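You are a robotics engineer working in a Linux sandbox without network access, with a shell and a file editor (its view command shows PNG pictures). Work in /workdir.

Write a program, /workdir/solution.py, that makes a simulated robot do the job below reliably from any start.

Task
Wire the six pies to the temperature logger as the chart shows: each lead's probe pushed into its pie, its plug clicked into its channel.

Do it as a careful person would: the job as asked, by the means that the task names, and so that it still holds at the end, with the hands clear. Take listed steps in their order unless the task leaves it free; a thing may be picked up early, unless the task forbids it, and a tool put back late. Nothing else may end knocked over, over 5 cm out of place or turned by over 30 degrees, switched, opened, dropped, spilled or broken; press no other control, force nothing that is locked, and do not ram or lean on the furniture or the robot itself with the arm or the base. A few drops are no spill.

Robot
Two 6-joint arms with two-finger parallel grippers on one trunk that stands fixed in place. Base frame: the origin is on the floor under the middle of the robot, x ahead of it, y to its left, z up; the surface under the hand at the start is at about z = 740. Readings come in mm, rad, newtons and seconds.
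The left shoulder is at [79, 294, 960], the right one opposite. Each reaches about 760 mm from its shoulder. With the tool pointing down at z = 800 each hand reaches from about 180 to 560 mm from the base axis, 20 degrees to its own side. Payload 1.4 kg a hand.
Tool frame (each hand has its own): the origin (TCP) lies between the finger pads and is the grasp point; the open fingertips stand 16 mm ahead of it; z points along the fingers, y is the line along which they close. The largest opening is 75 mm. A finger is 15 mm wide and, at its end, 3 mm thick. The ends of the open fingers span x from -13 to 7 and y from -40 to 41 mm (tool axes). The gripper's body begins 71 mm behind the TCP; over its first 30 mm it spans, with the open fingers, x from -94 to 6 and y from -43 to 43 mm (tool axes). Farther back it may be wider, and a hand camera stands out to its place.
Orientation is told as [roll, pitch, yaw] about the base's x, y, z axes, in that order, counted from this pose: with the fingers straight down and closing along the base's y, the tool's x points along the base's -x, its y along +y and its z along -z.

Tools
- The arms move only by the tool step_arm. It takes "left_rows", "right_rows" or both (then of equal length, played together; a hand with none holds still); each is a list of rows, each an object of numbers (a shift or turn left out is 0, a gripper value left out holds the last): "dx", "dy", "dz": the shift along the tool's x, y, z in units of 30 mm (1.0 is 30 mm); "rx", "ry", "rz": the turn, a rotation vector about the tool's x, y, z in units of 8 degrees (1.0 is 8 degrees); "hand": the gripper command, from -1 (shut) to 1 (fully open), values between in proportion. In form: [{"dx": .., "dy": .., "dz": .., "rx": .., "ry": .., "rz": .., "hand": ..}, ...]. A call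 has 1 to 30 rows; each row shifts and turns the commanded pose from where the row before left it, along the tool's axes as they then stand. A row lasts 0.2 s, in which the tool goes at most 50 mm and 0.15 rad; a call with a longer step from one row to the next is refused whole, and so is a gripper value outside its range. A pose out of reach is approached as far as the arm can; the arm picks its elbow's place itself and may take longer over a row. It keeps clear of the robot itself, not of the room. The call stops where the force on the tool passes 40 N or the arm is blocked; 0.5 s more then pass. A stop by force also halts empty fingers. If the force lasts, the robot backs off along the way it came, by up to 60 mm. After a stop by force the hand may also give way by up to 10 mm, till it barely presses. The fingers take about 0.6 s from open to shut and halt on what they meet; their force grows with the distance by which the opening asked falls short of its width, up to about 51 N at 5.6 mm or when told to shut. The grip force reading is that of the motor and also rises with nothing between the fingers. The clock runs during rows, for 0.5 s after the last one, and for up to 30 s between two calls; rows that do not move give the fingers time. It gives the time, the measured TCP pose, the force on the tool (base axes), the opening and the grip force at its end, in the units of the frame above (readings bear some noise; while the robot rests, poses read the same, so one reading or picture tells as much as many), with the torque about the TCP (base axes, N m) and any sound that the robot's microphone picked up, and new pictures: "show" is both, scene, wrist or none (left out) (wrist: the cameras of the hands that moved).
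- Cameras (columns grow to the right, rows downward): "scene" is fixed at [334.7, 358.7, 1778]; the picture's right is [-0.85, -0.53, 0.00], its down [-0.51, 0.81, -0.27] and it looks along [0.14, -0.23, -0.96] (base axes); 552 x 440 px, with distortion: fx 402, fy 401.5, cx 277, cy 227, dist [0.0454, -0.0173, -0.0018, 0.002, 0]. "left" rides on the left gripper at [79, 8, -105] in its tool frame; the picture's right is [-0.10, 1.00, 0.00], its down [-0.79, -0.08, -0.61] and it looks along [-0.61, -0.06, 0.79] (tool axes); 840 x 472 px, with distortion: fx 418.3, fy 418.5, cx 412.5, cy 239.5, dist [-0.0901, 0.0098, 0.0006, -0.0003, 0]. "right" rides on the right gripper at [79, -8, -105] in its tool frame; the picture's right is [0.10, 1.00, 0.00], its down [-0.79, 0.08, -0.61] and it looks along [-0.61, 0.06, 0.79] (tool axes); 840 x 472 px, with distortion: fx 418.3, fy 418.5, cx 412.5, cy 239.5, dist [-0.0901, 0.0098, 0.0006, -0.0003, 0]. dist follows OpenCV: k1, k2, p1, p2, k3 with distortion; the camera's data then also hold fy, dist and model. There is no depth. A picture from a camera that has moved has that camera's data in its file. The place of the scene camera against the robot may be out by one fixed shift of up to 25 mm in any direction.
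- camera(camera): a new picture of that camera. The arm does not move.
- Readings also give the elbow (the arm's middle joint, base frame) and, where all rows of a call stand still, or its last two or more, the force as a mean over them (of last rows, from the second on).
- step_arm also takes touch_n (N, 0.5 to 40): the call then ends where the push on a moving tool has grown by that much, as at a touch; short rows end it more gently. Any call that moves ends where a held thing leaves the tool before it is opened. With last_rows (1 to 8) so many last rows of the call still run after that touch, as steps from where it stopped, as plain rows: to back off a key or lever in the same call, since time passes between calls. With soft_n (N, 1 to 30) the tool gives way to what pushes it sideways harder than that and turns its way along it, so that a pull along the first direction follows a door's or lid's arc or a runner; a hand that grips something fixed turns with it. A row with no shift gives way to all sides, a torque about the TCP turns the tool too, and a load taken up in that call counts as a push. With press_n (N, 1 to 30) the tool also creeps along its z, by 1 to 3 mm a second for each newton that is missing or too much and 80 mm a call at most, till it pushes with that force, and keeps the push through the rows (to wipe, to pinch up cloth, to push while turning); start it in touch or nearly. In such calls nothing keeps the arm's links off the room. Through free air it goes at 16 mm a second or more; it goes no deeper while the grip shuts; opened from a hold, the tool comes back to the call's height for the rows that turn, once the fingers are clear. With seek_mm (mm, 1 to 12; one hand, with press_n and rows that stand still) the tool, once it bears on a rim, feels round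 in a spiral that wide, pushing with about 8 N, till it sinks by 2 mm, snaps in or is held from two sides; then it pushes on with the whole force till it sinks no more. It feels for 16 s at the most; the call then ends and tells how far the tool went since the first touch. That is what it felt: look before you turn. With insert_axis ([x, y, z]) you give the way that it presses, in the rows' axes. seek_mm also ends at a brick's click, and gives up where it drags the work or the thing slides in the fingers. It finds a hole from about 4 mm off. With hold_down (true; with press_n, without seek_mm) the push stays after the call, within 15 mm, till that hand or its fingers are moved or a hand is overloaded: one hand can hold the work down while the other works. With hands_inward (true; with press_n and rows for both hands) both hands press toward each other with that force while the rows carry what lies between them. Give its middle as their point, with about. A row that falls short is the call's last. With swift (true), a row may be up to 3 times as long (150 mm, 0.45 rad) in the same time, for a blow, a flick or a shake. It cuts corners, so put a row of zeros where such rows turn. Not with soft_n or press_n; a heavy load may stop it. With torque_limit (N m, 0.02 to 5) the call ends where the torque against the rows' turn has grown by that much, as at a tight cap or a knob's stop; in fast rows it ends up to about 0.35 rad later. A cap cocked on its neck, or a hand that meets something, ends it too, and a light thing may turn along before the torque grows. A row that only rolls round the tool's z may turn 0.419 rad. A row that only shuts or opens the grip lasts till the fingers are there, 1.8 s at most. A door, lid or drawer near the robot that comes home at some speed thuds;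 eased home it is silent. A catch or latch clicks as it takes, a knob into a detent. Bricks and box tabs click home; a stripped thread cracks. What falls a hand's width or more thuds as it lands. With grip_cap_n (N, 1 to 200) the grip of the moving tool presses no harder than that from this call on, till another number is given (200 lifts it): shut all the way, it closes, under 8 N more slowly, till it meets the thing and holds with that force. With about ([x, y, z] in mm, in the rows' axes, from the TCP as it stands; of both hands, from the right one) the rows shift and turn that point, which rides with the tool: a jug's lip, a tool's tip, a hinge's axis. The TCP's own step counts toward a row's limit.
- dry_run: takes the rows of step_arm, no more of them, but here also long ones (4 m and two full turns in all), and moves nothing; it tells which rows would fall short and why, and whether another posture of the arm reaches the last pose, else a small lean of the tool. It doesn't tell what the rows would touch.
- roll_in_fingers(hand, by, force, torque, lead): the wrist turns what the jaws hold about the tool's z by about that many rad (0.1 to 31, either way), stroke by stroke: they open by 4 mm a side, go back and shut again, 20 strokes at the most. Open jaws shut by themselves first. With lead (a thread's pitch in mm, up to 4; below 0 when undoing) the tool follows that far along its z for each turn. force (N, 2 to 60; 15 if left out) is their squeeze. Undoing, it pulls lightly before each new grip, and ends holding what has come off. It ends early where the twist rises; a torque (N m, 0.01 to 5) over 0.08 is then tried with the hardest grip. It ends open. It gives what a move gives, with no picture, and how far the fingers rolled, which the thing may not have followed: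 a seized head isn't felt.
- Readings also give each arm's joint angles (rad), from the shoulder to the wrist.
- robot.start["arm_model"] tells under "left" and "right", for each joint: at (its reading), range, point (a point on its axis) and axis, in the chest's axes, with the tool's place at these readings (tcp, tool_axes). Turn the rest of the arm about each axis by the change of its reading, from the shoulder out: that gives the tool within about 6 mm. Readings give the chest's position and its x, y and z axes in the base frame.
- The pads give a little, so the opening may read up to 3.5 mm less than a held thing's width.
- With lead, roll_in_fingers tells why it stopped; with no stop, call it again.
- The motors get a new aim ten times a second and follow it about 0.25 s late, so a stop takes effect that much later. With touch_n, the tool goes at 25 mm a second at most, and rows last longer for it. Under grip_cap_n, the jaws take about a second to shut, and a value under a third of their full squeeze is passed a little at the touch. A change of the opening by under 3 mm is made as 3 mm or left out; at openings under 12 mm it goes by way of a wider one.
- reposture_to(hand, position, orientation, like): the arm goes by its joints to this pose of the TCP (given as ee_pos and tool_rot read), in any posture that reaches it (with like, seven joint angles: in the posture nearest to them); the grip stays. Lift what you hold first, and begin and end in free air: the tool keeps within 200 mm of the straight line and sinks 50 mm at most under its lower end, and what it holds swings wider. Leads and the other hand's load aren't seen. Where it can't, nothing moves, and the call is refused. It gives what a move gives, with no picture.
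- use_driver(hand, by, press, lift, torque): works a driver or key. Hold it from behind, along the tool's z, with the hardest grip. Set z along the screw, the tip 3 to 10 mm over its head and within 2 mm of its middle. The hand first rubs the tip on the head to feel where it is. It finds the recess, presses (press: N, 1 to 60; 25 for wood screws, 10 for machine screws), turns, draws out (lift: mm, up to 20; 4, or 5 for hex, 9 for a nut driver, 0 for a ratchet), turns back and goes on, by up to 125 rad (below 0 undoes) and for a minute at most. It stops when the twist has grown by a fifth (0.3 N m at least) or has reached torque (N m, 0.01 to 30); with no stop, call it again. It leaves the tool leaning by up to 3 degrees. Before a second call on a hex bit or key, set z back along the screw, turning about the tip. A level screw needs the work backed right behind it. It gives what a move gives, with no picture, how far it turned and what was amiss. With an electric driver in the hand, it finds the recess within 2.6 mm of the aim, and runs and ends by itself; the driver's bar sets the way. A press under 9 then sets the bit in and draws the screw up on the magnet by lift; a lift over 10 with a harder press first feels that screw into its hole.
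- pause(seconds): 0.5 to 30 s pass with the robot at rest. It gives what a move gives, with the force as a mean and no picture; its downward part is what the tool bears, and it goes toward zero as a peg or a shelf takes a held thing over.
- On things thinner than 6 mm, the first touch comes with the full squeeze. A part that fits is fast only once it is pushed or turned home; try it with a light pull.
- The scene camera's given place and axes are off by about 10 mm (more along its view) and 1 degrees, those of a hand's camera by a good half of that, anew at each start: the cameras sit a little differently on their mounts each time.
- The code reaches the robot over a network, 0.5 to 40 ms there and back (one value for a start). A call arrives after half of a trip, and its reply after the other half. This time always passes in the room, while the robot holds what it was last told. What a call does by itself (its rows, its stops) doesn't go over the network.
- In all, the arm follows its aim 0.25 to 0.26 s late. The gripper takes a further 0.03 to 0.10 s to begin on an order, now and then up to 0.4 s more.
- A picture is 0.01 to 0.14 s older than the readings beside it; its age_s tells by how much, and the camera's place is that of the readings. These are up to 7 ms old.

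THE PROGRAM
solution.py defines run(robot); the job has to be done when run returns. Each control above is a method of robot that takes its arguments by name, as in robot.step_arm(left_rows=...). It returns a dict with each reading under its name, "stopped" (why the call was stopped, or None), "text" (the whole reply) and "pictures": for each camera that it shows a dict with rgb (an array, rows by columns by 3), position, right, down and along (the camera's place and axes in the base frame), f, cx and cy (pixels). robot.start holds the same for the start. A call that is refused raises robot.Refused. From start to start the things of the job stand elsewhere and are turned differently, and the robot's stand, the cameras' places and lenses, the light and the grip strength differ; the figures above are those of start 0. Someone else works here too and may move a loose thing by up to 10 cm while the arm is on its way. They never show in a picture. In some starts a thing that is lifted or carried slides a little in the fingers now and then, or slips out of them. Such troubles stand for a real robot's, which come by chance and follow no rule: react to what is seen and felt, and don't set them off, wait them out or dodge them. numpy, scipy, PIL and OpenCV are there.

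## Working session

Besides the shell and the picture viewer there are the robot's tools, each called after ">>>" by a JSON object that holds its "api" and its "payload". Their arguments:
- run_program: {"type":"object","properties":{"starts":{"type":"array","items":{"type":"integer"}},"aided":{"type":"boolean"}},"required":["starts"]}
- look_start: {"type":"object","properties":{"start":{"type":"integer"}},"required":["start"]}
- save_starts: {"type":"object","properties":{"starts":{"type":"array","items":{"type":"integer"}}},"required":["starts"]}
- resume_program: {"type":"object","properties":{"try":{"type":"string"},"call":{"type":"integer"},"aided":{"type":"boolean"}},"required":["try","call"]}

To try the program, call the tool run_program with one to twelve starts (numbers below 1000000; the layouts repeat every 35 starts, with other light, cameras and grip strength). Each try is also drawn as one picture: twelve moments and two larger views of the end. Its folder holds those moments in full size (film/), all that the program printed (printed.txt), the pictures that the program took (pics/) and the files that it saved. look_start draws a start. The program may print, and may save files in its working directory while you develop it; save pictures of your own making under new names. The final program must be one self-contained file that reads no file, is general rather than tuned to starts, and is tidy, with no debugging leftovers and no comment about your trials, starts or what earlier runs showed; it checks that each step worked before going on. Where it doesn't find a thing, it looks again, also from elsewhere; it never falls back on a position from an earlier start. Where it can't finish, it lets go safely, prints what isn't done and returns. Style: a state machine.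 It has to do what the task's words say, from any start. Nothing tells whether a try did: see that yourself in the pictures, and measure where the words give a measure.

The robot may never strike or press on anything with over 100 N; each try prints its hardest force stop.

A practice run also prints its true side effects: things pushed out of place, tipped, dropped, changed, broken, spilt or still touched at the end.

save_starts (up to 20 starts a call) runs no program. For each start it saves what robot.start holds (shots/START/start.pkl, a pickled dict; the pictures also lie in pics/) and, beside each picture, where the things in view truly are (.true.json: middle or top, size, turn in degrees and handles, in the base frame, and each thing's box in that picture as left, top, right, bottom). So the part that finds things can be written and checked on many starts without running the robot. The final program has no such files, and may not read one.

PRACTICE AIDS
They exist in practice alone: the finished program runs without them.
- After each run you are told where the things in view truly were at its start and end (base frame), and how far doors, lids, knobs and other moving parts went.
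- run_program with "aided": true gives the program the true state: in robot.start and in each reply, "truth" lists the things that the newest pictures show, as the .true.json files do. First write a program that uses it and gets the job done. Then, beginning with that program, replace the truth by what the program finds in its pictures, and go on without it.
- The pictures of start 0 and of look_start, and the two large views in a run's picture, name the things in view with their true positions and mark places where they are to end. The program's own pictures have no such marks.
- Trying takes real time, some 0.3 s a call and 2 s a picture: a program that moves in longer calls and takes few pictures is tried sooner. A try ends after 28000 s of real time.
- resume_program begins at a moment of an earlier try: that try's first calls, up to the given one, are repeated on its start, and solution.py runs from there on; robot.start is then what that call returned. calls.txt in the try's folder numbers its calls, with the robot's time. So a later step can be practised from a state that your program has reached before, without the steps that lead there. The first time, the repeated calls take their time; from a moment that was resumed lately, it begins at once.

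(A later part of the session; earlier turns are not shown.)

```bash
cd /workdir; sed -n 225,311p dev/p1_geom.py; sed -n 1,45p dev/p2_arm.py
```

```text
    def sample(self, points, image=None):
        """The picture's values at a 2-D array of points, and which of them are in view."""
        uv = self.project(points).astype(np.float32)
        image = self.rgb if image is None else image
        return cv2.remap(image, uv[..., 0], uv[..., 1], cv2.INTER_LINEAR), self.inside(uv)


def silhouette(view, parts):
    """Where a picture shows convex parts, given by their corners."""
    mask = np.zeros(view.rgb.shape[:2], np.uint8)
    for corners in parts:
        if np.min((corners - view.pos) @ view.R[:, 2]) > 5:
            cv2.fillConvexPoly(mask, cv2.convexHull(np.int32(np.round(view.project(corners)))), 1)
    return mask


def box_corners(low, high):
    return np.array(list(itertools.product(*zip(low, high))), float)


def ring_kernel(inner, outer):
    n = int(outer) + 1
    radius = np.hypot(*np.mgrid[-n:n + 1, -n:n + 1])
    return ((radius >= inner) & (radius <= outer)).astype(np.uint8)


def find_holes(view, kind, middle, half):
    """Pixels of the round holes of pies (grey on crust) or sockets (dark on white) in a patch."""
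    step = .7
    z = PIE_Z if kind == "pie" else SOCKET_Z
    grid = plane_grid(middle[0] - half[0], middle[0] + half[0], middle[1] - half[1], middle[1] + half[1], z, step)
    image, seen = view.sample(grid)
    red, green, blue = cv2.split(cv2.GaussianBlur(image.astype(np.float32) + 3, (0, 0), .6 / step))
    warmth = (red - blue) / (red + blue)
    if kind == "pie":
        level, fits, kernel = red - blue, seen & (warmth > .2), ring_kernel(4.8 / step, 8 / step)
    else:
        level, fits, kernel = green, seen & (warmth < .22) & (green > 45), ring_kernel(5.3 / step, 6.3 / step)
    around = cv2.erode(level * fits, kernel)
    score = (around - level) / np.maximum(cv2.dilate(level, kernel), 5) * (around > 8)
    n = int(4.5 / step)
    offsets = np.stack(np.mgrid[-n:n + 1, -n:n + 1], -1)
    holes = []
    for i, j in np.argwhere((score == cv2.dilate(score, np.ones((11, 11)))) & (score > .2)):
        if n <= i < score.shape[0] - n and n <= j < score.shape[1] - n:
            depth = (around[i, j] - level[i - n:i + n + 1, j - n:j + n + 1]) / (around[i, j] - level[i, j])
            weight = np.clip(depth - .25, 0, .5) * (norm(offsets) <= n)
            if 2 * step * np.sqrt(np.sum(weight > .25) / np.pi) > 2.9:
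                holes.append(grid[i, j] + np.r_[step * np.tensordot(weight, offsets) / weight.sum(), 0])
    return view.project(np.reshape(holes, (-1, 3)))


def match_pattern(model, found, reach, warp, tolerance):
    """Pairs {model index: found index} under the best shift (up to reach) and turn or scale (up to warp)."""
    model, found = model[:, 0] + 1j * model[:, 1], found[:, 0] + 1j * found[:, 1]
    best, pairs = 0, {}
    for i, j in itertools.combinations(range(len(model)), 2):
        factor = (found[:, None] - found[None]) / (model[i] - model[j])
        for a, b in np.argwhere(np.abs(factor - 1) < warp):
            moved = (model - model[i]) * factor[a, b] + found[a]
            shift = abs(moved.mean() - model.mean())
            gaps = np.abs(moved[:, None] - found[None])
            near = gaps.min(1) < tolerance
            score = near.sum() - gaps.min(1)[near].sum() / tolerance / 3 - .4 * shift / reach
            if shift < reach and score > best:
                best, pairs = score, {k: gaps[k].argmin() for k in np.flatnonzero(near)}
    return pairs


def find_fingertip(rgb, guess):
    """Pixel of the tip of a dark finger that points up the picture near guess, or None."""
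    x0, y0 = int(guess[0]) - 50, int(guess[1]) - 55
    patch = cv2.GaussianBlur(rgb[y0:y0 + 135, x0:x0 + 100, 0].astype(np.float32), (0, 0), .7)
    patch = cv2.resize(patch, None, fx=4, fy=4, interpolation=cv2.INTER_CUBIC)
    dark, light = np.percentile(patch[-120:], 12), np.median(patch[:240])
    mask = cv2.morphologyEx((patch < .55 * dark + .45 * light).astype(np.uint8), cv2.MORPH_OPEN, np.ones((7, 7)))
    count, labels, stats, _ = cv2.connectedComponentsWithStats(mask)
    rooted = [i for i in range(1, count) if stats[i, 1] + stats[i, 3] == mask.shape[0]]
    if not rooted or light < 1.8 * dark:
        return None
    mask = labels == max(rooted, key=lambda i: stats[i, 4])
    width = mask.sum(1) / 4
    top = np.argmax(width >= 3)
    if top < 8 or top + 100 >= len(width) or not (8 < width[top + 40] < 21 and 14 < width[top + 100] < 40):
        return None
    column = np.nonzero(mask[top + 8:top + 20])[1].mean()
    return np.array([x0, y0]) + (np.array([column, top]) + .5) / 4 - .5


# ---------------------------------------------------------------- the arms

STIFFNESS = np.array([80.0, 80, 80, 12, 10, 10])                 # of the joints, N m/rad
STICKING = np.radians([.22, .33, .18, .25, .2, .25])              # how far each joint trails its aim


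class Trouble(Exception):
    """A step did not work."""


def room_from_frame(p, R):
    """How far a hand stays from the robot's own frame, with 200 mm counted like a radian of a joint's room."""
    camera = p + R @ [79, 0, -105]
    rail = np.minimum(*((p + R @ [0, y, -110])[..., 0] for y in (-100, 100)))
    shoulder = np.clip(240 - np.abs(np.abs(camera[..., 1]) - 300), 90, 160)
    return np.minimum(camera[..., 0] - shoulder, rail - 108) / 200


class Arm:
    """One arm. Poses (p, R) are true ones; read and commanded poses are in the motors' terms."""

    def __init__(self, rig, name):
        start = rig.robot.start
        self.rig, self.name = rig, name
        self.side = 1 if name == "left" else -1
        self.kin = Kinematics(start["arm_model"][name], np.array(start["chest position"]))
        self.base = self.kin.points[0]
        self.errors = Errors(Errors.MEAN.copy())
        self.direction = np.zeros(6)
        self.turning_point = None
        self.sag = np.zeros(6)
        self.read(start)
        self.commanded = self.read_pose
        camera = View(start["pictures"][name])
        p, R = self.read_pose
        self.mount = (camera.pos - p) @ R, R.T @ camera.R
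        self.wood = wood_colour(camera.rgb)
        self.fingertips = []          # (point in the tool frame, pixel)
        self.sightings = []           # views in which holes were measured

    def read(self, reply):
        name = self.name
        self.q = np.array(reply[name + "_joint angles"])[self.kin.used]
```

```bash
cd /workdir; cat dev/p4_survey.py dev/p5_pick.py
```

```text
# ---------------------------------------------------------------- survey

def home_pose(arm):
    return np.array([270.0, arm.side * 350, 950]), leaning(0, 0)


def go_home(rig, *arms, **options):
    rig.drive({arm: arm.path([home_pose(arm)]) for arm in arms or rig.arms}, **options)


def nearest_in_reach(arm, p, R, toward):
    """The first pose with some room to the joints' limits on the way from (p, R) to another pose."""
    share = np.linspace(0, 1, 11)[:, None]
    ps, Rs = p + share * (toward[0] - p), R @ rot(share * rotvec(R.T @ toward[1]))
    good = arm.room(ps, Rs) > .04
    k = np.argmax(good) if good.any() else -1
    return ps[k], Rs[k]


def viewpoint(arm, target, distance, yaw, tilt, ahead=0.0):
    """A pose near the one whose camera sees target from this far, some degrees above its fingertips."""
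    R = leaning(yaw, tilt)
    camera = arm.mount[0]
    sight = about_y(ahead) @ unit(FINGERTIP * [1, 0, 1] - camera)
    p = target - R @ (camera + distance * sight)
    radial = heading(target - arm.base)
    easy = arm.base * [1, 1, 0] + about_z(radial) @ [340, 0, min(p[2], 930)]
    return nearest_in_reach(arm, p, R, (easy, leaning(radial, max(tilt, 15))))


def measure_hands(rig):
    """Find where each camera sits by its fingertips, seen against the table at several openings."""
    for shift, opening in ((0, 75), (25, 45), (50, 75), (-25, 45), (75, 60), (-50, 75), (100, 45)):
        arms = [arm for arm in rig.arms if len(arm.fingertips) < 6]
        if not arms:
            return
        poses = {arm: (home_pose(arm)[0] + [abs(shift) + 30, arm.side * shift, -30], leaning(0, 0)) for arm in arms}
        rig.drive({arm: arm.path([pose]) for arm, pose in poses.items()}, opening)
        for arm in arms:
            arm.measure_fingertips(arm.look())
    if min(len(arm.fingertips) for arm in rig.arms) < 3:
        raise Trouble("the fingertips are not seen")


def holes_from_here(arm, kind, middle, half, adjust=lambda view: None):
    """Places of the holes seen with the fingers open and shut, which hide different parts of the picture."""
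    z = PIE_Z if kind == "pie" else SOCKET_Z
    found = []
    for opening in (0, FULL_OPENING) if arm.width < 30 else (FULL_OPENING, 0):
        if abs(arm.width - opening) > 5:
            arm.stay(opening=opening)
        view = arm.look()
        adjust(view)
        pixels = find_holes(view, kind, middle, half)
        for point in view.on_plane(pixels, z) if len(pixels) else []:
            if all(norm(point - other) > 4 for other in found):
                found.append(point)
        yield np.reshape(found, (-1, 3))


def pattern_pose(model, found, middle, reach, tolerance):
    """(x, y, yaw) of a pattern of six holes if all of them are among those found."""
    pairs = match_pattern(model + np.r_[middle[:2], 0], found, reach, .45, tolerance)
    if len(pairs) < 6:
        return None
    points = found[[pairs[k] for k in range(6)]]
    centre = points.mean(0)
    factor = np.vdot(model @ [1, 1j, 0], (points - centre) @ [1, 1j, 0]) / np.sum(model ** 2)
    return np.r_[centre[:2], np.degrees(np.angle(factor))] if abs(abs(factor) - 1) < .17 else None


def find_tin(rig):
    for x, y in ((340, 30), (270, 30), (410, 30), (340, 120), (340, -60), (420, 120), (260, -60)):
        arm = rig.left if y > 0 else rig.right
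        if abs(rig.other(arm).pose[0][1]) < 280:
            go_home(rig, rig.other(arm))
        arm.move(viewpoint(arm, np.array([x, y, PIE_Z]), 320, 0, 0, ahead=3))
        for found in holes_from_here(arm, "pie", (350, 30), (220, 300)):
            rig.tin = pattern_pose(PIE_GRID, found, (350, 30), 300, 10)
            if rig.tin is not None:
                return arm
    raise Trouble("the tin is not found")


def find_logger(rig, arm):
    rig.logger = rig.tin + [150, 0, 0]
    guess = np.r_[rig.logger[:2], PIE_Z]

    def adjust(view):
        pixels = find_holes(view, "pie", rig.tin, (130, 160))
        if len(pixels) >= 4:
            pairs = match_pattern(rig.holes[:6], view.on_plane(pixels, PIE_Z), 38, .15, 7)
            if len(pairs) >= 4:
                rig.fit_view(view, rig.holes[list(pairs)], pixels[list(pairs.values())])

    for dy, yaw, distance, ahead in ((0, -10, 290, -5), (30, -25, 270, 0), (-30, 0, 260, 4), (0, -35, 240, 6)):
        arm.move(viewpoint(arm, guess + [0, dy, 0], distance, arm.side * yaw, 0, ahead))
        for found in holes_from_here(arm, "socket", guess, (100, 200), adjust):
            pose = pattern_pose(SOCKET_ROW, found, guess, 130, 3.5)
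            if pose is not None:
                rig.logger = pose
                return
    raise Trouble("the logger is not found")


def calibrate_arm(rig, arm):
    """Look at tin and logger from postures like those of the work."""
    tin, logger = np.r_[rig.tin[:2], PIE_Z], np.r_[rig.logger[:2], SOCKET_Z]
    between = (2 * tin + logger) / 3
    radial = heading(between - arm.base)
    s = arm.side
    looks = [(between, 300, -s * 10, 0, 3), (between, 270, radial, 10, 5), (tin, 270, -s * 5, -12, 6),
             (tin, 260, radial - s * 40, 5, 8), (between + [0, s * 130, 0], 290, s * 10, 0, 0),
             (between, 270, -s * 85, 15, 8), (between, 280, radial - s * 25, 45, 16), (tin, 230, radial, 35, 10),
             (logger, 220, radial + s * 10, 35, 5), (between, 290, s * 15, 30, 12)]
    for number, look in enumerate(looks):
        arm.move(viewpoint(arm, *look), opening=0)
        view = arm.look()
        if len(rig.identify_holes(view, *((60, .18) if len(arm.sightings) < 2 else (25, .1)))) >= 4:
            arm.sightings.append(view)
            rig.calibrate()
    if len(arm.sightings) < 5:
        raise Trouble("the %s camera does not see enough of the holes" % arm.name)


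class Top:
    """The top of the tin or of the logger, with the look by which it is found again if it is moved."""

    STEP = 1.5
    #           kind, first hole, pattern, height, outline, how far a hole may be from where it is expected
    SHAPES = {"tin": ("pie", 0, PIE_GRID, PIE_Z, (-96, 81, -128, 128), 11.0),
              "logger": ("socket", 6, SOCKET_ROW, SOCKET_Z, (-34, 62, -127, 127), 4.5)}

    def __init__(self, rig, name, views):
        self.rig, self.name = rig, name
        self.kind, self.first, self.pattern, self.z, self.outline, self.tolerance = self.SHAPES[name]
        detail, weight = np.moveaxis([self.patch(view, self.detail(view), self.pose, 0) for view in views], 1, 0)
        self.look = np.float32(detail.sum(0) / (weight.sum(0) + .5))

    @property
    def pose(self):
        return getattr(self.rig, self.name)

    def detail(self, view):
        """The picture's brightness or, for the tin, warmth; and where the hand leaves it in view."""
        red, green, blue = cv2.split(np.log(view.rgb + np.float32(15)))
        return np.dstack([green if self.name == "logger" else red - blue, 1 - silhouette(view, own_hand(view))])

    def patch(self, view, detail, pose, margin):
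        """The contrasts on the top as it would be at a pose, and their weights."""
        x0, x1, y0, y1 = self.outline + margin * np.array([-1, 1, -1, 1])
        values, seen = view.sample(placed(plane_grid(x0, x1, y0, y1, 0, self.STEP), pose, self.z), detail)
        level, weight = values[..., 0], values[..., 1] * seen
        blur = lambda sigma: cv2.GaussianBlur(level * weight, (0, 0), sigma) / (cv2.GaussianBlur(weight, (0, 0), sigma) + 1e-3)
        return np.tanh(3 * (blur(1) - blur(7 if self.name == "logger" else 22))) * weight, weight

    def match(self, view, reach=114):
        """The pose at which the view shows the top best, and by how much that beats its present pose."""
        detail, turns, scores = self.detail(view), np.arange(-24, 25, 3), []
        overlap = lambda a, b: cv2.matchTemplate(a, b, cv2.TM_CCORR)
        for degrees in turns:
            new, weight = self.patch(view, detail, self.pose + [0, 0, degrees], reach)
            energy = overlap(new ** 2, np.ones_like(self.look)) * (overlap(weight, self.look ** 2) + .3 * np.sum(self.look ** 2))
            scores.append(overlap(new, self.look) / np.sqrt(np.maximum(energy, 1)))
        scores, middle = np.array(scores), int(reach / self.STEP)
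        k, i, j = np.unravel_index(scores.argmax(), scores.shape)
        pose = self.pose + [0, 0, turns[k]]
        pose[:2] = placed(np.array([i - middle, j - middle, 0]) * self.STEP, pose, 0)[:2]
        here = scores[len(turns) // 2, middle - 1:middle + 2, middle - 1:middle + 2].max()
        H.log("match", self.name, pose - self.pose, f"{scores.max():.2f} here {here:.2f}")  # dev
        return pose, scores.max(), scores.max() - here

    def holes_seen(self, view, pose):
        """{index in the pattern: place} of the free holes that the view shows near where they are at a pose."""
        pixels = find_holes(view, self.kind, pose, (100, 130))
        if not len(pixels):
            return {}
        free = [k for k in range(6) if self.first + k not in self.rig.standing]
        offsets = view.on_plane(pixels, self.z) - placed(self.pattern, pose, self.z)[free, None]
        nearest = {k: row[norm(row).argmin()] for k, row in zip(free, offsets) if norm(row).min() < self.tolerance}
        return {k: placed(self.pattern[k], pose, self.z) + offset for k, offset in nearest.items()}

    def fitted(self, pose, seen):
        """The pose, corrected by holes that were seen."""
        indices, places = list(seen), np.reshape(list(seen.values()), (-1, 3))
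        misfit = lambda x: np.r_[(placed(self.pattern[indices], pose + x, self.z) - places).ravel() / .5, x / [6, 6, 1.5]]
        return pose + least_squares(misfit, np.zeros(3), loss="soft_l1").x

    def track(self, view):
        """Take note if the view shows that the top has been moved."""
        pose, seen = self.pose, self.holes_seen(view, self.pose)
        if len(seen) < 2:
            found, score, gain = self.match(view)
            if score > .42 and gain > .12:
                pose, seen = found, self.holes_seen(view, found)
        pose = self.fitted(pose, seen)
        if norm(placed(self.pattern, pose, 0) - placed(self.pattern, self.pose, 0)).max() > 3:
            H.log("MOVED", self.name, pose - self.pose, list(seen))  # dev
            setattr(self.rig, self.name, pose)

    def sight(self, view, index):
        """Where a hole is by this view's reckoning, even if only its neighbours show; None if they do not."""
        seen, k = self.holes_seen(view, self.pose), index - self.first
        H.log("holes", index, {self.first + j: (place - self.rig.holes[self.first + j])[:2].round(1).tolist() for j, place in seen.items()})  # dev
        if not seen:
            return None
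        place = placed(self.pattern[k], self.fitted(self.pose, seen), self.z)
        return seen[k] if k in seen and norm(seen[k] - place) < 2 else place


def survey(rig):
    go_home(rig)
    measure_hands(rig)
    first = find_tin(rig)
    find_logger(rig, first)
    for arm in (first, rig.other(first)):
        calibrate_arm(rig, arm)
        go_home(rig, arm)
    views = rig.left.sightings + rig.right.sightings
    rig.tops = Top(rig, "tin", views), Top(rig, "logger", views)
    for arm in rig.arms:
        arm.sightings = []


# ---------------------------------------------------------------- finding and picking up an end

GRIP = np.array([0, 0, 16 - BODY_RADIUS])      # where the axis of a held end passes between the pads
LIGHT_GRIP, FULL_GRIP = 3, 200


def holding(arm):
    return 8.5 < arm.width < 13


def ends_in_view(rig, arm, colour, middle, half):
    furniture = [placed(box_corners(low, high), pose, 0) for pose, low, high in rig.boxes()[:3]]
    view = arm.look()
    ends = lying_ends(Sight(view, colour, furniture), middle, half)
    H.log("ends", colour, *[f"| {e.kind} {e.middle} {heading(-e.axis):.0f} q{e.quality:.2f} s{e.score:.2f} l{e.lead:.2f} f{e.filled:.2f} {e.sure}" for e in ends])  # dev
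    H.draw(view, ends, "ends", sc=1)  # dev
    return ends


def hand_points(width):
    """Points all over a gripper and its camera, in the tool frame."""
    parts = hand_parts(width) + [box_corners((55, -25, -125), (100, 25, -85))]
    share = np.linspace(0, 1, 6)[:, None, None, None]
    return np.vstack([(share * part[:, None] + (1 - share) * part[None]).reshape(-1, 3) for part in parts])


def grasp_pose(end, tilt, roll):
    R = rot(np.multiply.outer(np.radians(roll), end.axis)) @ leaning(heading(-end.axis), tilt)
    return end.grip - R @ GRIP, R


def plan_grasp(rig, arm, end, opening):
    """Tilt and roll with which the hand reaches a lying end clear of tin and logger; None if there are none."""
    tilt, roll = np.array(list(itertools.product((0, 8, 16, -10), (0, 7, -7, 14, -14, 20, -20))), float).T
    p, R = grasp_pose(end, tilt, roll)
    room = np.minimum(arm.reading_for(p, R)[3], arm.reading_for(p - 50 * R[..., 2], R)[3])
    gap = rig.clearance(p[:, None] + hand_points(opening) @ inverse(R)).min(1)
    cost = np.abs(roll) + .4 * np.abs(tilt) + 5 * np.maximum(0, 5 - gap) + 200 * np.maximum(0, .1 - room) + 1e3 * (room < .02)
    best = cost.argmin()
    H.log("grasp plan", tilt[best], roll[best], f"gap {gap[best]:.0f} room {room[best]:.2f}")  # dev
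    return (tilt[best], roll[best]) if cost[best] < 100 else None


def seek(rig, arm, colour, kind, hint=None):
    """Look the table over for an end, first where it was last seen."""
    places = [np.array([x, rig.tin[1] + arm.side * y, AXIS_Z]) for x, y in
              ((370, 250), (370, 340), (480, 280), (270, 290), (450, 420), (300, 400), (250, 200), (520, 200))]
    if hint is not None:
        places.sort(key=lambda place: norm(place - hint))
    for place in places:
        arm.move(viewpoint(arm, place, 330, 0, 0), opening=FULL_OPENING)
        ends = ends_in_view(rig, arm, colour, place, (200, 250))
        for end in sorted(ends, key=lambda end: end.kind != kind)[:2]:
            if end.kind == kind or not end.sure:
                arm.move(viewpoint(arm, end.middle, 260, np.clip(heading(-end.axis), -60, 60), 0, ahead=10))
                for close in ends_in_view(rig, arm, colour, end.middle, (75, 75)):
                    if close.kind == kind and close.sure:
                        return close
    raise Trouble("the %s %s is not found" % (colour, kind))


def refit(view, colour, end, spans):
    """A lying end as a new picture shows it; Trouble if it is no longer there."""
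    sight, place = Sight(view, colour), level_end(end.kind, end.middle, heading(end.axis))
    found = sight.refine(place, sight.search(place, spans)[0], np.full(3, 9.0))
    H.log("refit", found.middle - end.middle, f"{heading(-found.axis):.1f} q{found.quality:.2f} seen{found.seen:.2f}")  # dev
    H.draw(view, [found], "refit", 100)  # dev
    if found.quality < .3:
        raise Trouble("the %s %s has moved" % (colour, end.kind))
    return found


def in_hand(view, colour, held, spans, spread):
    """The held end, in the tool frame, as its hand's camera shows it."""
    sight, place = Sight(in_tool_frame(view), colour), near_held(held)
    found = sight.refine(place, sight.search(place, spans)[0], np.array(spread))
    H.log("in hand", found.grip, found.axis * 100, f"q{found.quality:.2f} seen{found.seen:.2f} w{view.width}")  # dev
    H.draw(sight.view, [found], "hand", 100)  # dev
    return found


def pick(rig, arm, colour, end, opening=22):
    """Take a lying end by the rear of its body; the end in the tool frame."""
    lean = plan_grasp(rig, arm, end, opening)
    if lean is None:
        raise Trouble("the %s %s lies where the hand cannot take it" % (colour, end.kind))

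    def above(height):
        p, R = grasp_pose(end, *lean)
        return p - height * R[:, 2], R

    p, R = above(50)
    arm.move((p + 12 * end.axis, R), opening=opening)
    end = refit(arm.look(), colour, end, (7, 7, 2))
    arm.move(above(12), step=15)
    end = refit(arm.look(), colour, end, (3, 3, 1))
    for _ in range(3):
        for depth in range(-3, 14, 3):
            p, R = above(-depth)
            arm.nudge(p, R, free=depth < 0)
            if depth >= 0 and arm.pose[0][2] - p[2] > 2 and arm.force[2] > 1.5:
                break
        p, R = arm.pose
        view = arm.look()
        table = np.min(hand_parts(arm.width)[0] @ R[2] + p[2], initial=np.min(hand_parts(arm.width)[1] @ R[2] + p[2]))
        middle = view.on_plane(view.project(end.middle), table + BODY_RADIUS)
        end = refit(view, colour, End(end.kind, end.front + middle - end.middle, end.axis), (4, 4, 1))
        miss = (end.grip - p) @ R - GRIP
        H.log("at table", miss, f"table {table:.1f}")  # dev
        if abs(miss[0]) < 1.5 and abs(miss[1]) < 2.5:
            break
        arm.nudge(*above(8), free=False)
    arm.stay(opening=0, grip_cap_n=FULL_GRIP)
    H.log("gripped", arm.width, p - above(0)[0])  # dev
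    if not holding(arm):
        raise Trouble("the fingers did not close on the %s %s alone" % (colour, end.kind))
    arm.move(above(20), (p + 90 * UP, R), step=20)
    axis = unit(end.axis @ R * [1, 0, 1])
    held = End(end.kind, GRIP + GRIP_TO_FRONT[end.kind] * axis, axis)
    return in_hand(arm.look(), colour, held, (6, 0, 1, 0, 1), (9, .7, 2, .5, 2))
```

```bash
cd /workdir; cat dev/p6_pivot.py dev/p7_insert.py dev/p8_job.py
```

```text
# ---------------------------------------------------------------- swinging an end in the fingers
#
# An end is picked up crosswise to the fingers, but it goes in upright. The other hand's
# fingertip swings it in a light grip; its swing is the angle from the fingers to its pin.

PUSHING_EDGE = np.array([6.0, 0, 5])     # the point of the shut fingers that bears on the pin
LEVER = 8.5                              # how far ahead of the body it bears


def swing_of(held):
    return np.degrees(np.arctan2(held.axis[0], held.axis[2]))


def swung(held, swing):
    axis = about_y(swing) @ UP
    return End(held.kind, held.grip + GRIP_TO_FRONT[held.kind] * axis, axis)


def pusher_pose(holder, meeting, held, swing, wanted, back=0.0):
    """Pose of the other hand in which the edge of its shut fingers holds the pin at this swing."""
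    push, along = about_y(wanted) @ [-1, 0, 0], np.array([0.0, holder.side, 0])
    R = np.c_[push, np.cross(along, push), along]
    contact = swung(held, swing).along(LEVER) + about_y(swing) @ [PIN_RADIUS[held.kind], 0, 0]
    return meeting[0] + meeting[1] @ (contact - R @ (PUSHING_EDGE + [0, 0, back])), meeting[1] @ R


def watching_pose(holder, pusher, meeting, held):
    across = heading(meeting[1][:, 1] * holder.side)
    return viewpoint(pusher, held.carried(*meeting).front, 250, across, 26, ahead=10)


def plan_meeting(rig, holder, held, wanted):
    """A pose of the holding hand, beside and above the tin, at which both arms have room."""
    pusher, s = rig.other(holder), holder.side
    options = np.array(list(itertools.product((-30, -70, 10), (130, 90, 170), (35, 45, 25), (20, 10, 30))), float)
    cost = np.abs(options - options[0]) @ [.001, .001, .002, .002]
    poses = [(np.array([rig.tin[0] + dx, rig.tin[1] + s * dy, 940]),
              rot(np.radians(-20 * s) * about_z(-s * yaw)[:, 0]) @ leaning(-s * yaw, tilt)) for dx, dy, yaw, tilt in options]
    stack = lambda poses: [np.array(part) for part in zip(*poses)]
    room = holder.reading_for(*stack(poses))[3]
    for swing, back in ((110, 70), (110, 0), (wanted, 0)):
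        room = np.minimum(room, pusher.reading_for(*stack([pusher_pose(holder, pose, held, swing, wanted + 15, back) for pose in poses]))[3])
    best = np.argmax(np.minimum(room, .2) - .3 * cost)
    H.log("meeting", options[best], f"room {room[best]:.2f}")  # dev
    return poses[best]


def watch(holder, pusher, colour, held):
    """The held end with its swing as the other hand's camera sees it from the side."""
    view = pusher.look()
    p, R = holder.pose
    view.pos, view.R = (view.pos - p) @ R, R.T @ view.R
    sight, place = Sight(view, colour, back=13), near_held(swung(held, 55))
    x = 2 * sight.search(lambda x: place(2 * x), (7, 7, 0, 12, 0))[0]
    x = x + sight.search(lambda dx: place(x + dx), (2, 2, 0, 3, 0))[0]
    found = sight.refine(place, x, np.array([20, 20, .5, 50, .3]))
    H.log("watch", found.grip - held.grip, f"swing {swing_of(found):.1f} q{found.quality:.2f} seen{found.seen:.2f}")  # dev
    H.draw(view, [found], "watch", 70, 2)  # dev
    if found.quality < .35:
        raise Trouble("the held %s %s is not seen from the side" % (colour, held.kind))
    return swung(held, swing_of(found))


def loosen(arm):
    for _ in range(3):
        arm.stay(opening=0, grip_cap_n=LIGHT_GRIP)
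        if arm.squeeze < 13:
            return
        arm.stay(2, opening=0, grip_cap_n=FULL_GRIP)
    raise Trouble("the grip does not loosen")


def pivot(rig, holder, colour, held, least, most):
    """Swing the held end to between least and most; the end in the tool frame."""
    pusher = rig.other(holder)
    wanted = min(least + 9, (least + most) / 2)
    meeting = plan_meeting(rig, holder, held, wanted)
    p, R = holder.pose
    holder.move((np.r_[p[:2], max(p[2], 880)], R), meeting)
    aim = wanted + holder.swing_bias
    for _ in range(4):
        meeting = holder.pose
        touch = lambda swing, back=0: pusher_pose(holder, meeting, held, swing, wanted + 15, back)
        start = swing_of(held) + 25
        pusher.move(touch(start, 90), touch(start, 30), opening=0)
        pusher.settle(*touch(start), tolerance=2, rounds=2)
        loosen(holder)
        reached = pushed = start
        for _ in range(6):
            pushed -= min(reached - aim, 40)
            pusher.nudge(*touch(pushed), free=False)
            (p, R), (edge_p, edge_R) = holder.pose, pusher.pose
            x, _, z = (edge_p + edge_R @ PUSHING_EDGE - p) @ R - held.grip
            reached = np.degrees(np.arctan2(x, z) - PIN_RADIUS[held.kind] / np.hypot(x, z))
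            H.log(f"pushed {pushed:.0f} reached {reached:.0f} aim {aim:.0f} lever {np.hypot(x, z):.0f}", holder.force, holder.width, holder.squeeze)  # dev
            if reached < aim + 3:
                break
        holder.stay(opening=0, grip_cap_n=FULL_GRIP)
        pusher.move(touch(reached + 20), touch(reached + 20, 60), watching_pose(holder, pusher, meeting, held))
        held = watch(holder, pusher, colour, held)
        holder.swing_bias = np.clip(reached - swing_of(held), -25, 15)
        if swing_of(held) <= most:
            break
        aim = wanted + holder.swing_bias
    return held


# ---------------------------------------------------------------- putting an end into its hole

def upright_pose(held, tip, yaw):
    """Pose of the hand that holds an end upright with its tip at a point."""
    R = leaning(yaw, swing_of(held))
    R = rot(np.cross(R @ held.axis, -UP)) @ R
    return tip - turn(R, held.tip), R


def best_yaw(arm, held, hole):
    """The compass direction of the hand that leaves the arm most room over a hole, and that room."""
    offsets = np.array([0, -8, 8, -16, 16])
    yaws = heading(hole - arm.base) + offsets
    room = np.min([arm.reading_for(*upright_pose(held, hole + height * UP, yaws))[3]
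                   for height in (35, -PIN_LENGTH[held.kind] - 12)], 0)
    best = np.argmax(np.minimum(room, .15) - .002 * np.abs(offsets))
    return yaws[best], room[best]


def least_swing(arm, held, hole):
    for swing in range(22, 52, 3):
        if best_yaw(arm, swung(held, swing), hole)[1] > .08:
            break
    return swing


class Target:
    """A hole that is followed from picture to picture by the look of its surroundings."""

    STEP = .5

    def __init__(self, view, point, held):
        self.point = point
        self.reference = self.patch(view, held, 30)

    def patch(self, view, held, half):
        """The fine detail of the surface about the hole, and where hand and end leave it in view."""
        x, y, z = self.point
        grid = plane_grid(x - half, x + half + .1, y - half, y + half + .1, z, self.STEP)
        pin = held.strip(in_tool_frame(view), np.array([[-40], [PIN_LENGTH[held.kind] + 1]]), [[-3.5, 3.5]])
        body = held.strip(in_tool_frame(view), np.array([[-40], [4]]), [[-7.5, 7.5]])
        hidden = hand_mask(view) | silhouette(in_tool_frame(view), [pin.reshape(-1, 3), body.reshape(-1, 3)])
        shown = 1 - np.float32(cv2.dilate(hidden, np.ones((5, 5))))
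        level = np.log(view.rgb[..., 0] + np.float32(12))
        blur = lambda sigma: cv2.GaussianBlur(level * shown, (0, 0), sigma) / (cv2.GaussianBlur(shown, (0, 0), sigma) + 1e-3)
        detail, seen = view.sample(grid, np.dstack([blur(.8) - blur(5), shown]))
        weight = detail[..., 1] * seen
        return detail[..., 0] * weight, weight

    def follow(self, view, held, reach=12):
        """Where the hole is by a later view's reckoning."""
        (old, old_weight), (new, new_weight) = self.reference, self.patch(view, held, 30 + reach)
        overlap = lambda a, b: cv2.matchTemplate(a, b, cv2.TM_CCORR)
        match = overlap(new, old) / np.sqrt(overlap(new ** 2, old_weight) * overlap(new_weight, old ** 2) + 1e-3)
        match = cv2.resize(match, None, fx=5, fy=5, interpolation=cv2.INTER_CUBIC)
        shift = ((np.array(np.unravel_index(match.argmax(), match.shape)) + .5) / 5 - .5) * self.STEP - reach
        ray = unit(self.point + np.r_[shift, 0] - view.pos)
        H.log("follow", shift, f"match {match.max():.2f}")  # dev
        return view.pos + ray * (ray @ (self.point - view.pos))


def sight_hole(rig, arm, view, index):
    """Where a hole is by this view's reckoning."""
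    holes = rig.holes
    kind, first = ("pie", 0) if index < 6 else ("socket", 6)
    pixels = find_holes(view, kind, holes[index], (110, 110))
    found = view.on_plane(pixels, holes[index, 2]) if len(pixels) else np.zeros((0, 3))
    H.log("holes", [(k, (found[norm(found - holes[k]).argmin()] - holes[k])[:2].round(1).tolist()) for k in range(first, first + 6) if len(found) and norm(found - holes[k]).min() < 14])  # dev
    if not len(found) or norm(found - holes[index]).min() > 14:
        raise Trouble("the hole is not seen")
    shift = found[norm(found - holes[index]).argmin()] - holes[index]
    gaps = norm(holes[first:first + 6, None] + shift - found)
    view.holes = {first + k: pixels[gaps[k].argmin()] for k in range(6) if gaps[k].min() < 4}
    arm.sightings.append(view)
    rig.calibrate()
    ray = view.rays(view.holes[index])
    return view.pos + ray * (ray @ (rig.holes[index] - view.pos))


def enter(rig, arm, colour, held, index):
    """Bring the tip of the held end into its hole; the hole's Target and the held end."""
    hole = rig.holes[index]
    yaw = best_yaw(arm, held, hole)[0]
    over = lambda height: upright_pose(held, hole + height * UP, yaw)
    R = leaning(yaw, 60)
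    arm.move(nearest_in_reach(arm, *over(85), (hole + 85 * UP - R @ held.tip, R)), over(25))
    view = arm.look()
    held = in_hand(view, colour, held, (5, 2, 1, 0, 1), (3, 1.5, 2, .7, 2))
    hole = sight_hole(rig, arm, view, index)
    arm.nudge(*over(14))
    view = arm.look()
    held = in_hand(view, colour, held, (1, 0, 0, 0, 0), (1, .5, 1, .3, 1))
    hole = sight_hole(rig, arm, view, index)
    target = Target(view, hole, held)
    for attempt in range(8):
        arm.nudge(*over(4))
        view = arm.look()
        hole = target.follow(view, held)
        error = held.carried(*arm.pose).tip - hole
        H.log("aim", error); H.draw(view, [held.carried(*arm.pose)], "aim", 60, 3, [hole])  # dev
        if norm(error[:2]) < 1.5 + .3 * attempt:
            for depth in (3, 6):
                arm.nudge(*over(-depth), free=False)
                if held.carried(*arm.pose).tip[2] > hole[2] - depth + 2:
                    break
            view = arm.look()
            hole = target.follow(view, held)
            tip = held.carried(*arm.pose).tip
            H.log("touch", tip - hole, arm.force); H.draw(view, [held.carried(*arm.pose)], "touch", 60, 3, [hole])  # dev
            if tip[2] < hole[2] - 3.5:
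                return target, held
            resting = view.on_plane(view.project(tip), hole[2])
            H.log("resting", resting - hole)  # dev
            held = End(held.kind, held.front + np.clip(resting - tip, -3, 3) @ arm.pose[1], held.axis)
        arm.nudge(*over(14), free=False)
    raise Trouble("the tip does not find its hole")


def push_home(rig, arm, held):
    """Push an entered end straight down, harder and harder, until it snaps in; whether it did."""
    p, R = arm.read_pose

    def press(force, ahead):
        level = np.r_[p[:2], arm.read_pose[0][2]]
        pose = arm.pressing(level - ahead * UP, R, -force * UP, level + R @ held.tip)
        reply = rig.drive({arm: [pose] * 3}, contact=True)
        H.log("press", force, arm.read_pose[0] - p, arm.force, reply["stopped"], "snap" in reply["text"])  # dev
        return reply

    if held.kind == "probe":
        arm.nudge(arm.pose[0] - 13 * UP, arm.pose[1], free=False)
    for force in range(6, 36, 4):
        reply = press(force, 2)
        snapped = "snap" in reply["text"]
        if snapped or reply["stopped"]:
            break
    if force > 16:
        press(force / 2, 0)
    press(4, 0)
    press(0, 0)
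    return snapped


def withdraw(rig, arm):
    """Open the fingers and draw them back from what stands between them."""
    arm.stay(2, opening=22)
    p, R = arm.pose
    back = -unit(R[:, 2] * [1, 1, 0])
    p = p - 18 * R[:, 2]
    arm.move((p, R), (p + 40 * back + 20 * UP, R), step=15)
    return p + 60 * back + 90 * UP, R


# ---------------------------------------------------------------- the job

# The chart: each lead's colour, its pie and its channel, and the side on which it lies.
CHART = {"blue": ("A", 5, "left"), "black": ("B", 2, "right"), "purple": ("C", 6, "right"),
         "red": ("D", 3, "left"), "green": ("E", 1, "left"), "white": ("F", 4, "right")}

# The hand's camera rides low over what is nearer to the robot, so the far holes come first.
ORDER = ([(colour, "plug") for colour in ("green", "purple", "red", "white", "black", "blue")]
         + [(colour, "probe") for colour in ("blue", "purple", "black", "green", "red", "white")])


class Task:
    """One end to be put into its hole."""

    def __init__(self, colour, kind):
        self.colour, self.kind = colour, kind
        pie, channel, self.side = CHART[colour]
        self.hole = "ABCDEF".index(pie) if kind == "probe" else 5 + channel
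        self.done, self.failures = False, 0

    def __str__(self):
        return "the %s %s" % (self.colour, self.kind)


class Job:
    """The state machine. Each state is a method that returns the name of the next one."""

    def __init__(self, robot):
        self.rig = Rig(robot)
        self.tasks = [Task(*end) for end in ORDER]
        self.state = "survey"
        self.task = self.arm = self.end = self.held = self.target = None

    def run(self):
        while self.state:
            H.state(self)  # dev
            try:
                self.state = getattr(self, self.state)()
            except Trouble as trouble:
                print("%s: %s" % (self.state, trouble))
                H.log("TROUBLE", trouble)  # dev
                self.state = "recover"

    def survey(self):
        survey(self.rig)
        return "choose"

    def choose(self):
        waiting = [task for task in self.tasks if not task.done and task.failures < 2]
        if not waiting:
            return "finish"
        self.task = min(waiting, key=lambda task: (task.kind == "probe", task.failures))
        self.arm = getattr(self.rig, self.task.side)
        return "seek"

    def seek(self):
        self.end = seek(self.rig, self.arm, self.task.colour, self.task.kind)
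        return "pick"

    def pick(self):
        self.held = pick(self.rig, self.arm, self.task.colour, self.end)
        return "swing"

    def swing(self):
        least = least_swing(self.arm, self.held, self.rig.holes[self.task.hole])
        self.held = pivot(self.rig, self.arm, self.task.colour, self.held, least, max(least + 8, 44))
        go_home(self.rig, self.rig.other(self.arm))
        return "enter"

    def enter(self):
        self.target, self.held = enter(self.rig, self.arm, self.task.colour, self.held, self.task.hole)
        return "push"

    def push(self):
        if not push_home(self.rig, self.arm, self.held):
            raise Trouble("%s does not snap in" % self.task)
        return "release"

    def release(self):
        self.task.done = True
        clear = withdraw(self.rig, self.arm)
        H.draw(self.arm.look(), [], "left", sc=1)  # dev
        self.arm.move(nearest_in_reach(self.arm, *clear, home_pose(self.arm)), home_pose(self.arm))
        return "choose"

    def recover(self):
        self.task.failures += 1
        arm = self.arm
        H.draw(arm.look(), [], "trouble", sc=1)  # dev
        arm.stay(2, opening=30)
        p, R = arm.pose
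        arm.move(nearest_in_reach(arm, np.r_[p[:2], max(p[2], 900)], R, home_pose(arm)))
        go_home(self.rig)
        return "choose"

    def finish(self):
        for task in self.tasks:
            if not task.done:
                print("not done: %s" % task)


def run(robot):
    robot = H.wrap(robot)  # dev
    Job(robot).run()
```

```bash
cd /workdir; cat dev/harness.py dev/build.py dev/ev.py; cat solution.py; ls runs | tail -30
```

```text
# development only: logging proxy + checkpoints
import pickle, time, glob, os, json
import numpy as np
np.set_printoptions(precision=1,suppress=True,linewidth=200)
class Proxy:
    def __init__(s,robot):
        s.__dict__['r']=robot; s.start=robot.start; s.Refused=robot.Refused; s.n=0; s.t=robot.start['t']; s.last=robot.start; s.truth={}; s.npic=0
        s.note(robot.start)
    def note(s,o):
        for t in o.get('truth',[]): s.truth[t['name']]=t
    def __getstate__(s): return dict(n=s.n,t=s.t,truth=s.truth,npic=s.npic)
    def __setstate__(s,d): s.__dict__.update(d)
    def __getattr__(s,name):
        if name.startswith('_') or name=='r': raise AttributeError(name)
        def f(**k):
            o=getattr(s.r,name)(**k); s.n+=1; s.note(o)
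            if 't' in o: s.t=o['t']; s.last=o
            with open('trace.txt','a') as fh:
                extra=[l for l in o['text'].split('\n') if not l.startswith(('left','right','chest','t:'))]
                kk={a:(len(b) if a.endswith('rows') else b) for a,b in k.items()}
                hs=[h for h in('left','right') if h+'_rows' in k and h+'_ee_pos' in o]
                print(s.n,s.t,name,kk,*[f"{o[h+'_ee_pos']} F{o[h+'_force']} w{o[h+'_width']} g{o[h+'_gripper_force']}" for h in hs],*extra if name!='camera' else [],file=fh)
            return o
        return f
ROBOT=None
def log(*a):
    with open('log.txt','a') as fh: print(f'[{ROBOT.n} {ROBOT.t:.0f}]',*a,file=fh)
def wrap(robot):
    global ROBOT; ROBOT=Proxy(robot); return ROBOT
def save(obj,tag):
    os.makedirs('ck',exist_ok=True)
    for a in getattr(obj,'rig',obj).arms:
        for v in a.sightings: v.rgb=np.zeros((1,1,3),np.uint8)
    pickle.dump(obj,open(f'ck/{ROBOT.n}_{tag}.pkl','wb')); log('checkpoint',tag)
def load(path,robot):
    global ROBOT
    obj=pickle.load(open(glob.glob('/workdir/runs/'+path)[0],'rb'))
    p=obj.robot if hasattr(obj,'robot') else obj.rig.robot
    p.__dict__['r']=robot; p.start=robot.start; p.Refused=robot.Refused; p.last=robot.start; ROBOT=p
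    return obj
def draw(view,ends,name=None,crop=None,sc=2,pts=()):
    import cv2, core
    im=(255*(view.rgb[...,::-1]/255.)**.7).astype(np.uint8)
    im=cv2.resize(im,None,fx=sc,fy=sc,interpolation=cv2.INTER_CUBIC)
    P=lambda p:tuple(np.round((view.project(p)+.5)*sc*8-4).astype(int).tolist())
    for e,col in zip(ends,[(0,255,255),(255,0,255),(255,255,0),(0,0,255)]*3):
        L=core.BODY_LENGTH[e.kind]
        for s,t in [(0,5.5),(0,-5.5),(-L,5.5),(-L,-5.5),(-L/2,5.5),(-L/2,-5.5),(0,0),(core.PIN_LENGTH[e.kind],0)]:
            cv2.circle(im,P(e.strip(view,np.array(float(s)),np.array(float(t)))),12,col,-1,cv2.LINE_AA,3)
    for p in pts: cv2.circle(im,P(p),12,(0,255,0),-1,cv2.LINE_AA,3)
    if crop:
        c=(view.project(ends[0].front if len(ends) else pts[0])*sc).astype(int); h=crop*sc
        im=cv2.copyMakeBorder(im,h,h,h,h,0); c=np.clip(c,0,np.array(view.rgb.shape[1::-1])*sc); im=im[c[1]:c[1]+2*h,c[0]:c[0]+2*h]
    if name: os.makedirs('dbg',exist_ok=True); cv2.imwrite(f'dbg/{ROBOT.n:04d}_{name}.png',im)
    return im

def seen(view):
    import copy
    v=copy.copy(view); del v.rgb; v.arm=view.arm.name; v.mount=view.arm.camera_mount; v.n=ROBOT.n; v.tag=TAG
    v.truth=ROBOT.last.get('truth'); v.tin,v.logger=view.arm.rig.tin,view.arm.rig.logger
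    with open('views.pkl','ab') as fh: pickle.dump(v,fh)
TAG=''
def truth_end(colour,kind):
    t=ROBOT.truth.get(f'{colour} {kind}')
    return t and (t['centre'],t.get('yaw',0)+90,t.get('tilt'))

def record(name,item):
    with open(name+'.pkl','ab') as fh: pickle.dump((ROBOT.n,item),fh)
def records(path):
    with open(path,'rb') as fh:
        while True:
            try: yield pickle.load(fh)
            except EOFError: return
STOP=None
def state(job):
    global TAG
    t=job.task; TAG=f"{t.colour}_{t.kind}_{job.state}" if t and job.state!='choose' else job.state
    log('STATE',TAG)
    if job.state!='survey':
        for a in job.rig.arms:
            for v in a.sightings: v.rgb=np.zeros((1,1,3),np.uint8)
        os.makedirs('ck',exist_ok=True); pickle.dump(job,open(f'ck/{ROBOT.n}_{TAG}.pkl','wb'))
    if STOP and STOP(job): job.state='finish'
import glob
src=''.join(open(f).read() for f in sorted(glob.glob('/workdir/dev/p[0-9]*.py')))
open('/workdir/dev/core.py','w').write(src)
import sys,time,pickle,glob,json; sys.path.insert(0,'dev')
from core import *
import harness as H
np.set_printoptions(precision=1,suppress=True,linewidth=200)
def views(run):
    out=[]; fh=open(f'runs/{run}/views.pkl','rb')
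    files={f:np.array(json.load(open(f))['position']) for f in glob.glob(f'runs/{run}/pics/*t.json')}
    used=set()
    while 1:
        try: v=pickle.load(fh)
        except EOFError: break
        c=[f for f in sorted(files) if f.endswith(v.arm+'.json') and f not in used and norm(files[f]-v.read_pose[0])<.2]
        if not c: continue
        used.add(c[0]); v.file=c[0][:-4]+'png'; out.append(v)
    return out
def load(v): v.rgb=cv2.imread(v.file)[...,::-1].copy(); return v
def truths(vs):
    T={}
    for v in vs:
        for t in v.truth or []:
            if t['name'].endswith(('plug','probe')):
                c,k=t['name'].split(); ax=-about_z(t['yaw']+90)[:,0]
                if ax[0]>0: ax=-ax
                T.setdefault((c,k),End(k,np.array(t['centre'])+ax*(11 if k=='plug' else 6),ax))
    return T
class FakeRig(Rig):
    def __init__(s,v): s.tin,s.logger=v.tin,v.logger
def one(run):
    vs=views(run); T=truths(vs); rows=[]
    for v in vs:
        if v.tag not in('over','close','hover') and not(run.startswith('012') and v.n in(65,67,69,71)and v.tin is not None and v.width>20): continue
        load(v); furn=[placed(box_corners(lo,hi),pose,0) for pose,lo,hi in FakeRig(v).boxes()[:3]]
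        for c in COL[v.arm]:
            if (c,'plug') not in T or (c,'probe') not in T: continue
            s=Sight(v,c,furn+own_hand(v)); mid=(T[c,'plug'].middle+T[c,'probe'].middle)/2
            es=lying_ends(s,(380,mid[1]),(210,220))
            for k in('plug','probe'):
                t=T[c,k]; pts=t.along(np.linspace(-45,PIN_LENGTH[k]+8,9))[None]+np.array([[[0,14,0]],[[0,-14,0]]])
                sh,se=v.sample(pts,s.shown); vis=(sh*se).mean()
                near=[e for e in es if norm(e.middle-t.middle)<27 and all(norm(e.middle-t.middle)<=norm(e.middle-T[c,j].middle)+14 for j in('plug','probe'))]
                e=min(near,key=lambda e:(e.kind!=k,-e.score)) if near else None
                if e is not None: e.used=True
                st='miss' if e is None else 'ok' if e.kind==k and e.axis@t.axis>.9 else 'flip' if e.kind==k else 'kind'
                rows.append((run,v.n,v.tag,c,k,st,vis,e,v))
            for e in es:
                if not hasattr(e,'used'): rows.append((run,v.n,v.tag,c,e.kind,'false',1,e,v))
    return rows
COL={'left':('green','blue','red'),'right':('black','white')}
if __name__=='__main__':
    from multiprocessing import Pool
    if len(sys.argv)>1: COL={'left':(),'right':('black','white')}
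    rows=sum(Pool(2).map(one,[r.split('/')[-1] for r in sorted(glob.glob('runs/013*'))+['runs/012_start0']]),[])
    from collections import Counter
    for c in('green','blue','red','black','white'):
        r=[x for x in rows if x[3]==c and x[6]>.95]
        if r: print(c,dict(Counter((x[5],bool(x[7] and x[7].sure)) for x in r)),'ok score pct',np.percentile([x[7].score for x in r if x[5]=='ok'],[0,5,50]).round(2).tolist(),'q',np.percentile([x[7].quality for x in r if x[5]=='ok'],[0,5,50]).round(2).tolist())
    bad=[x for x in rows if x[5]!='ok' and (x[6]>.95 and x[5]=='miss' or x[7] and x[7].sure)]
    ims=[]
    for x in bad[:36]:
        e=x[7] or truths(views(x[0]))[x[3],x[4]]
        im=H.draw(x[8],[e],None,55,2); cv2.putText(im,f'{x[0][-1]}.{x[1]} {x[3]} {x[4]} {x[5]}',(2,14),0,.5,(255,255,255),1)
        if x[7]: cv2.putText(im,f's{e.score:.2f} q{e.quality:.2f} f{e.filled:.2f} l{e.lead:.2f}',(2,212),0,.42,(255,255,255),1)
        ims.append(im)
    print(len(bad))
    while len(ims)%6: ims.append(ims[0]*0)
    if ims: cv2.imwrite('tmp/m.png',np.vstack([np.hstack(ims[i:i+6]) for i in range(0,len(ims),6)]))
import sys; sys.path.insert(0,'/workdir/dev')
from core import *
import harness as H, re
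def run(robot):
    robot=H.wrap(robot); rig=Rig(robot); go_home(rig); arm=rig.left
    first=True
    for (tilt,yaw,z) in [(0,0,760),(0,0,830),(0,0,920),(20,0,830),(35,0,830),(35,-30,830),(35,-60,830),(35,0,920),(70,-90,920),(26,-100,990)]:
        out=[]
        for y in (360,300,200,100,0,-100,-200):
            keep=arm.commanded
            xs=np.arange(330,100,-10.)
            poses=[(np.array([330,y,920.]),leaning(yaw,tilt))]+[(np.array([x,y,z]),leaning(yaw,tilt)) for x in xs]
            rows=arm.rows(poses); arm.commanded=keep
            try: r=robot.dry_run(left_rows=rows)
            except robot.Refused as e: print('refused',e); continue
            room=arm.kin.solve(np.array([p for p,R in poses[1:]]),leaning(yaw,tilt),arm.q)[1]
            H.log(tilt,yaw,z,y,'mine',xs[room>0].min() if (room>0).any() else None,r['text'][:400].replace('\n',' / '))
005_start1
006_start1
007_start1
008_start1
009_start1
010_start1
011_start1
012_start0
012_start1
013_start2
013_start3
013_start4
013_start5
013_start6
013_start7
013_start8
013_start9
014_start0
014_start1
015_start1
016_start1
017_start0
017_start1
017_start2
017_start3
017_start5
017_start8
018_start1
019_start1
020_start1
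```

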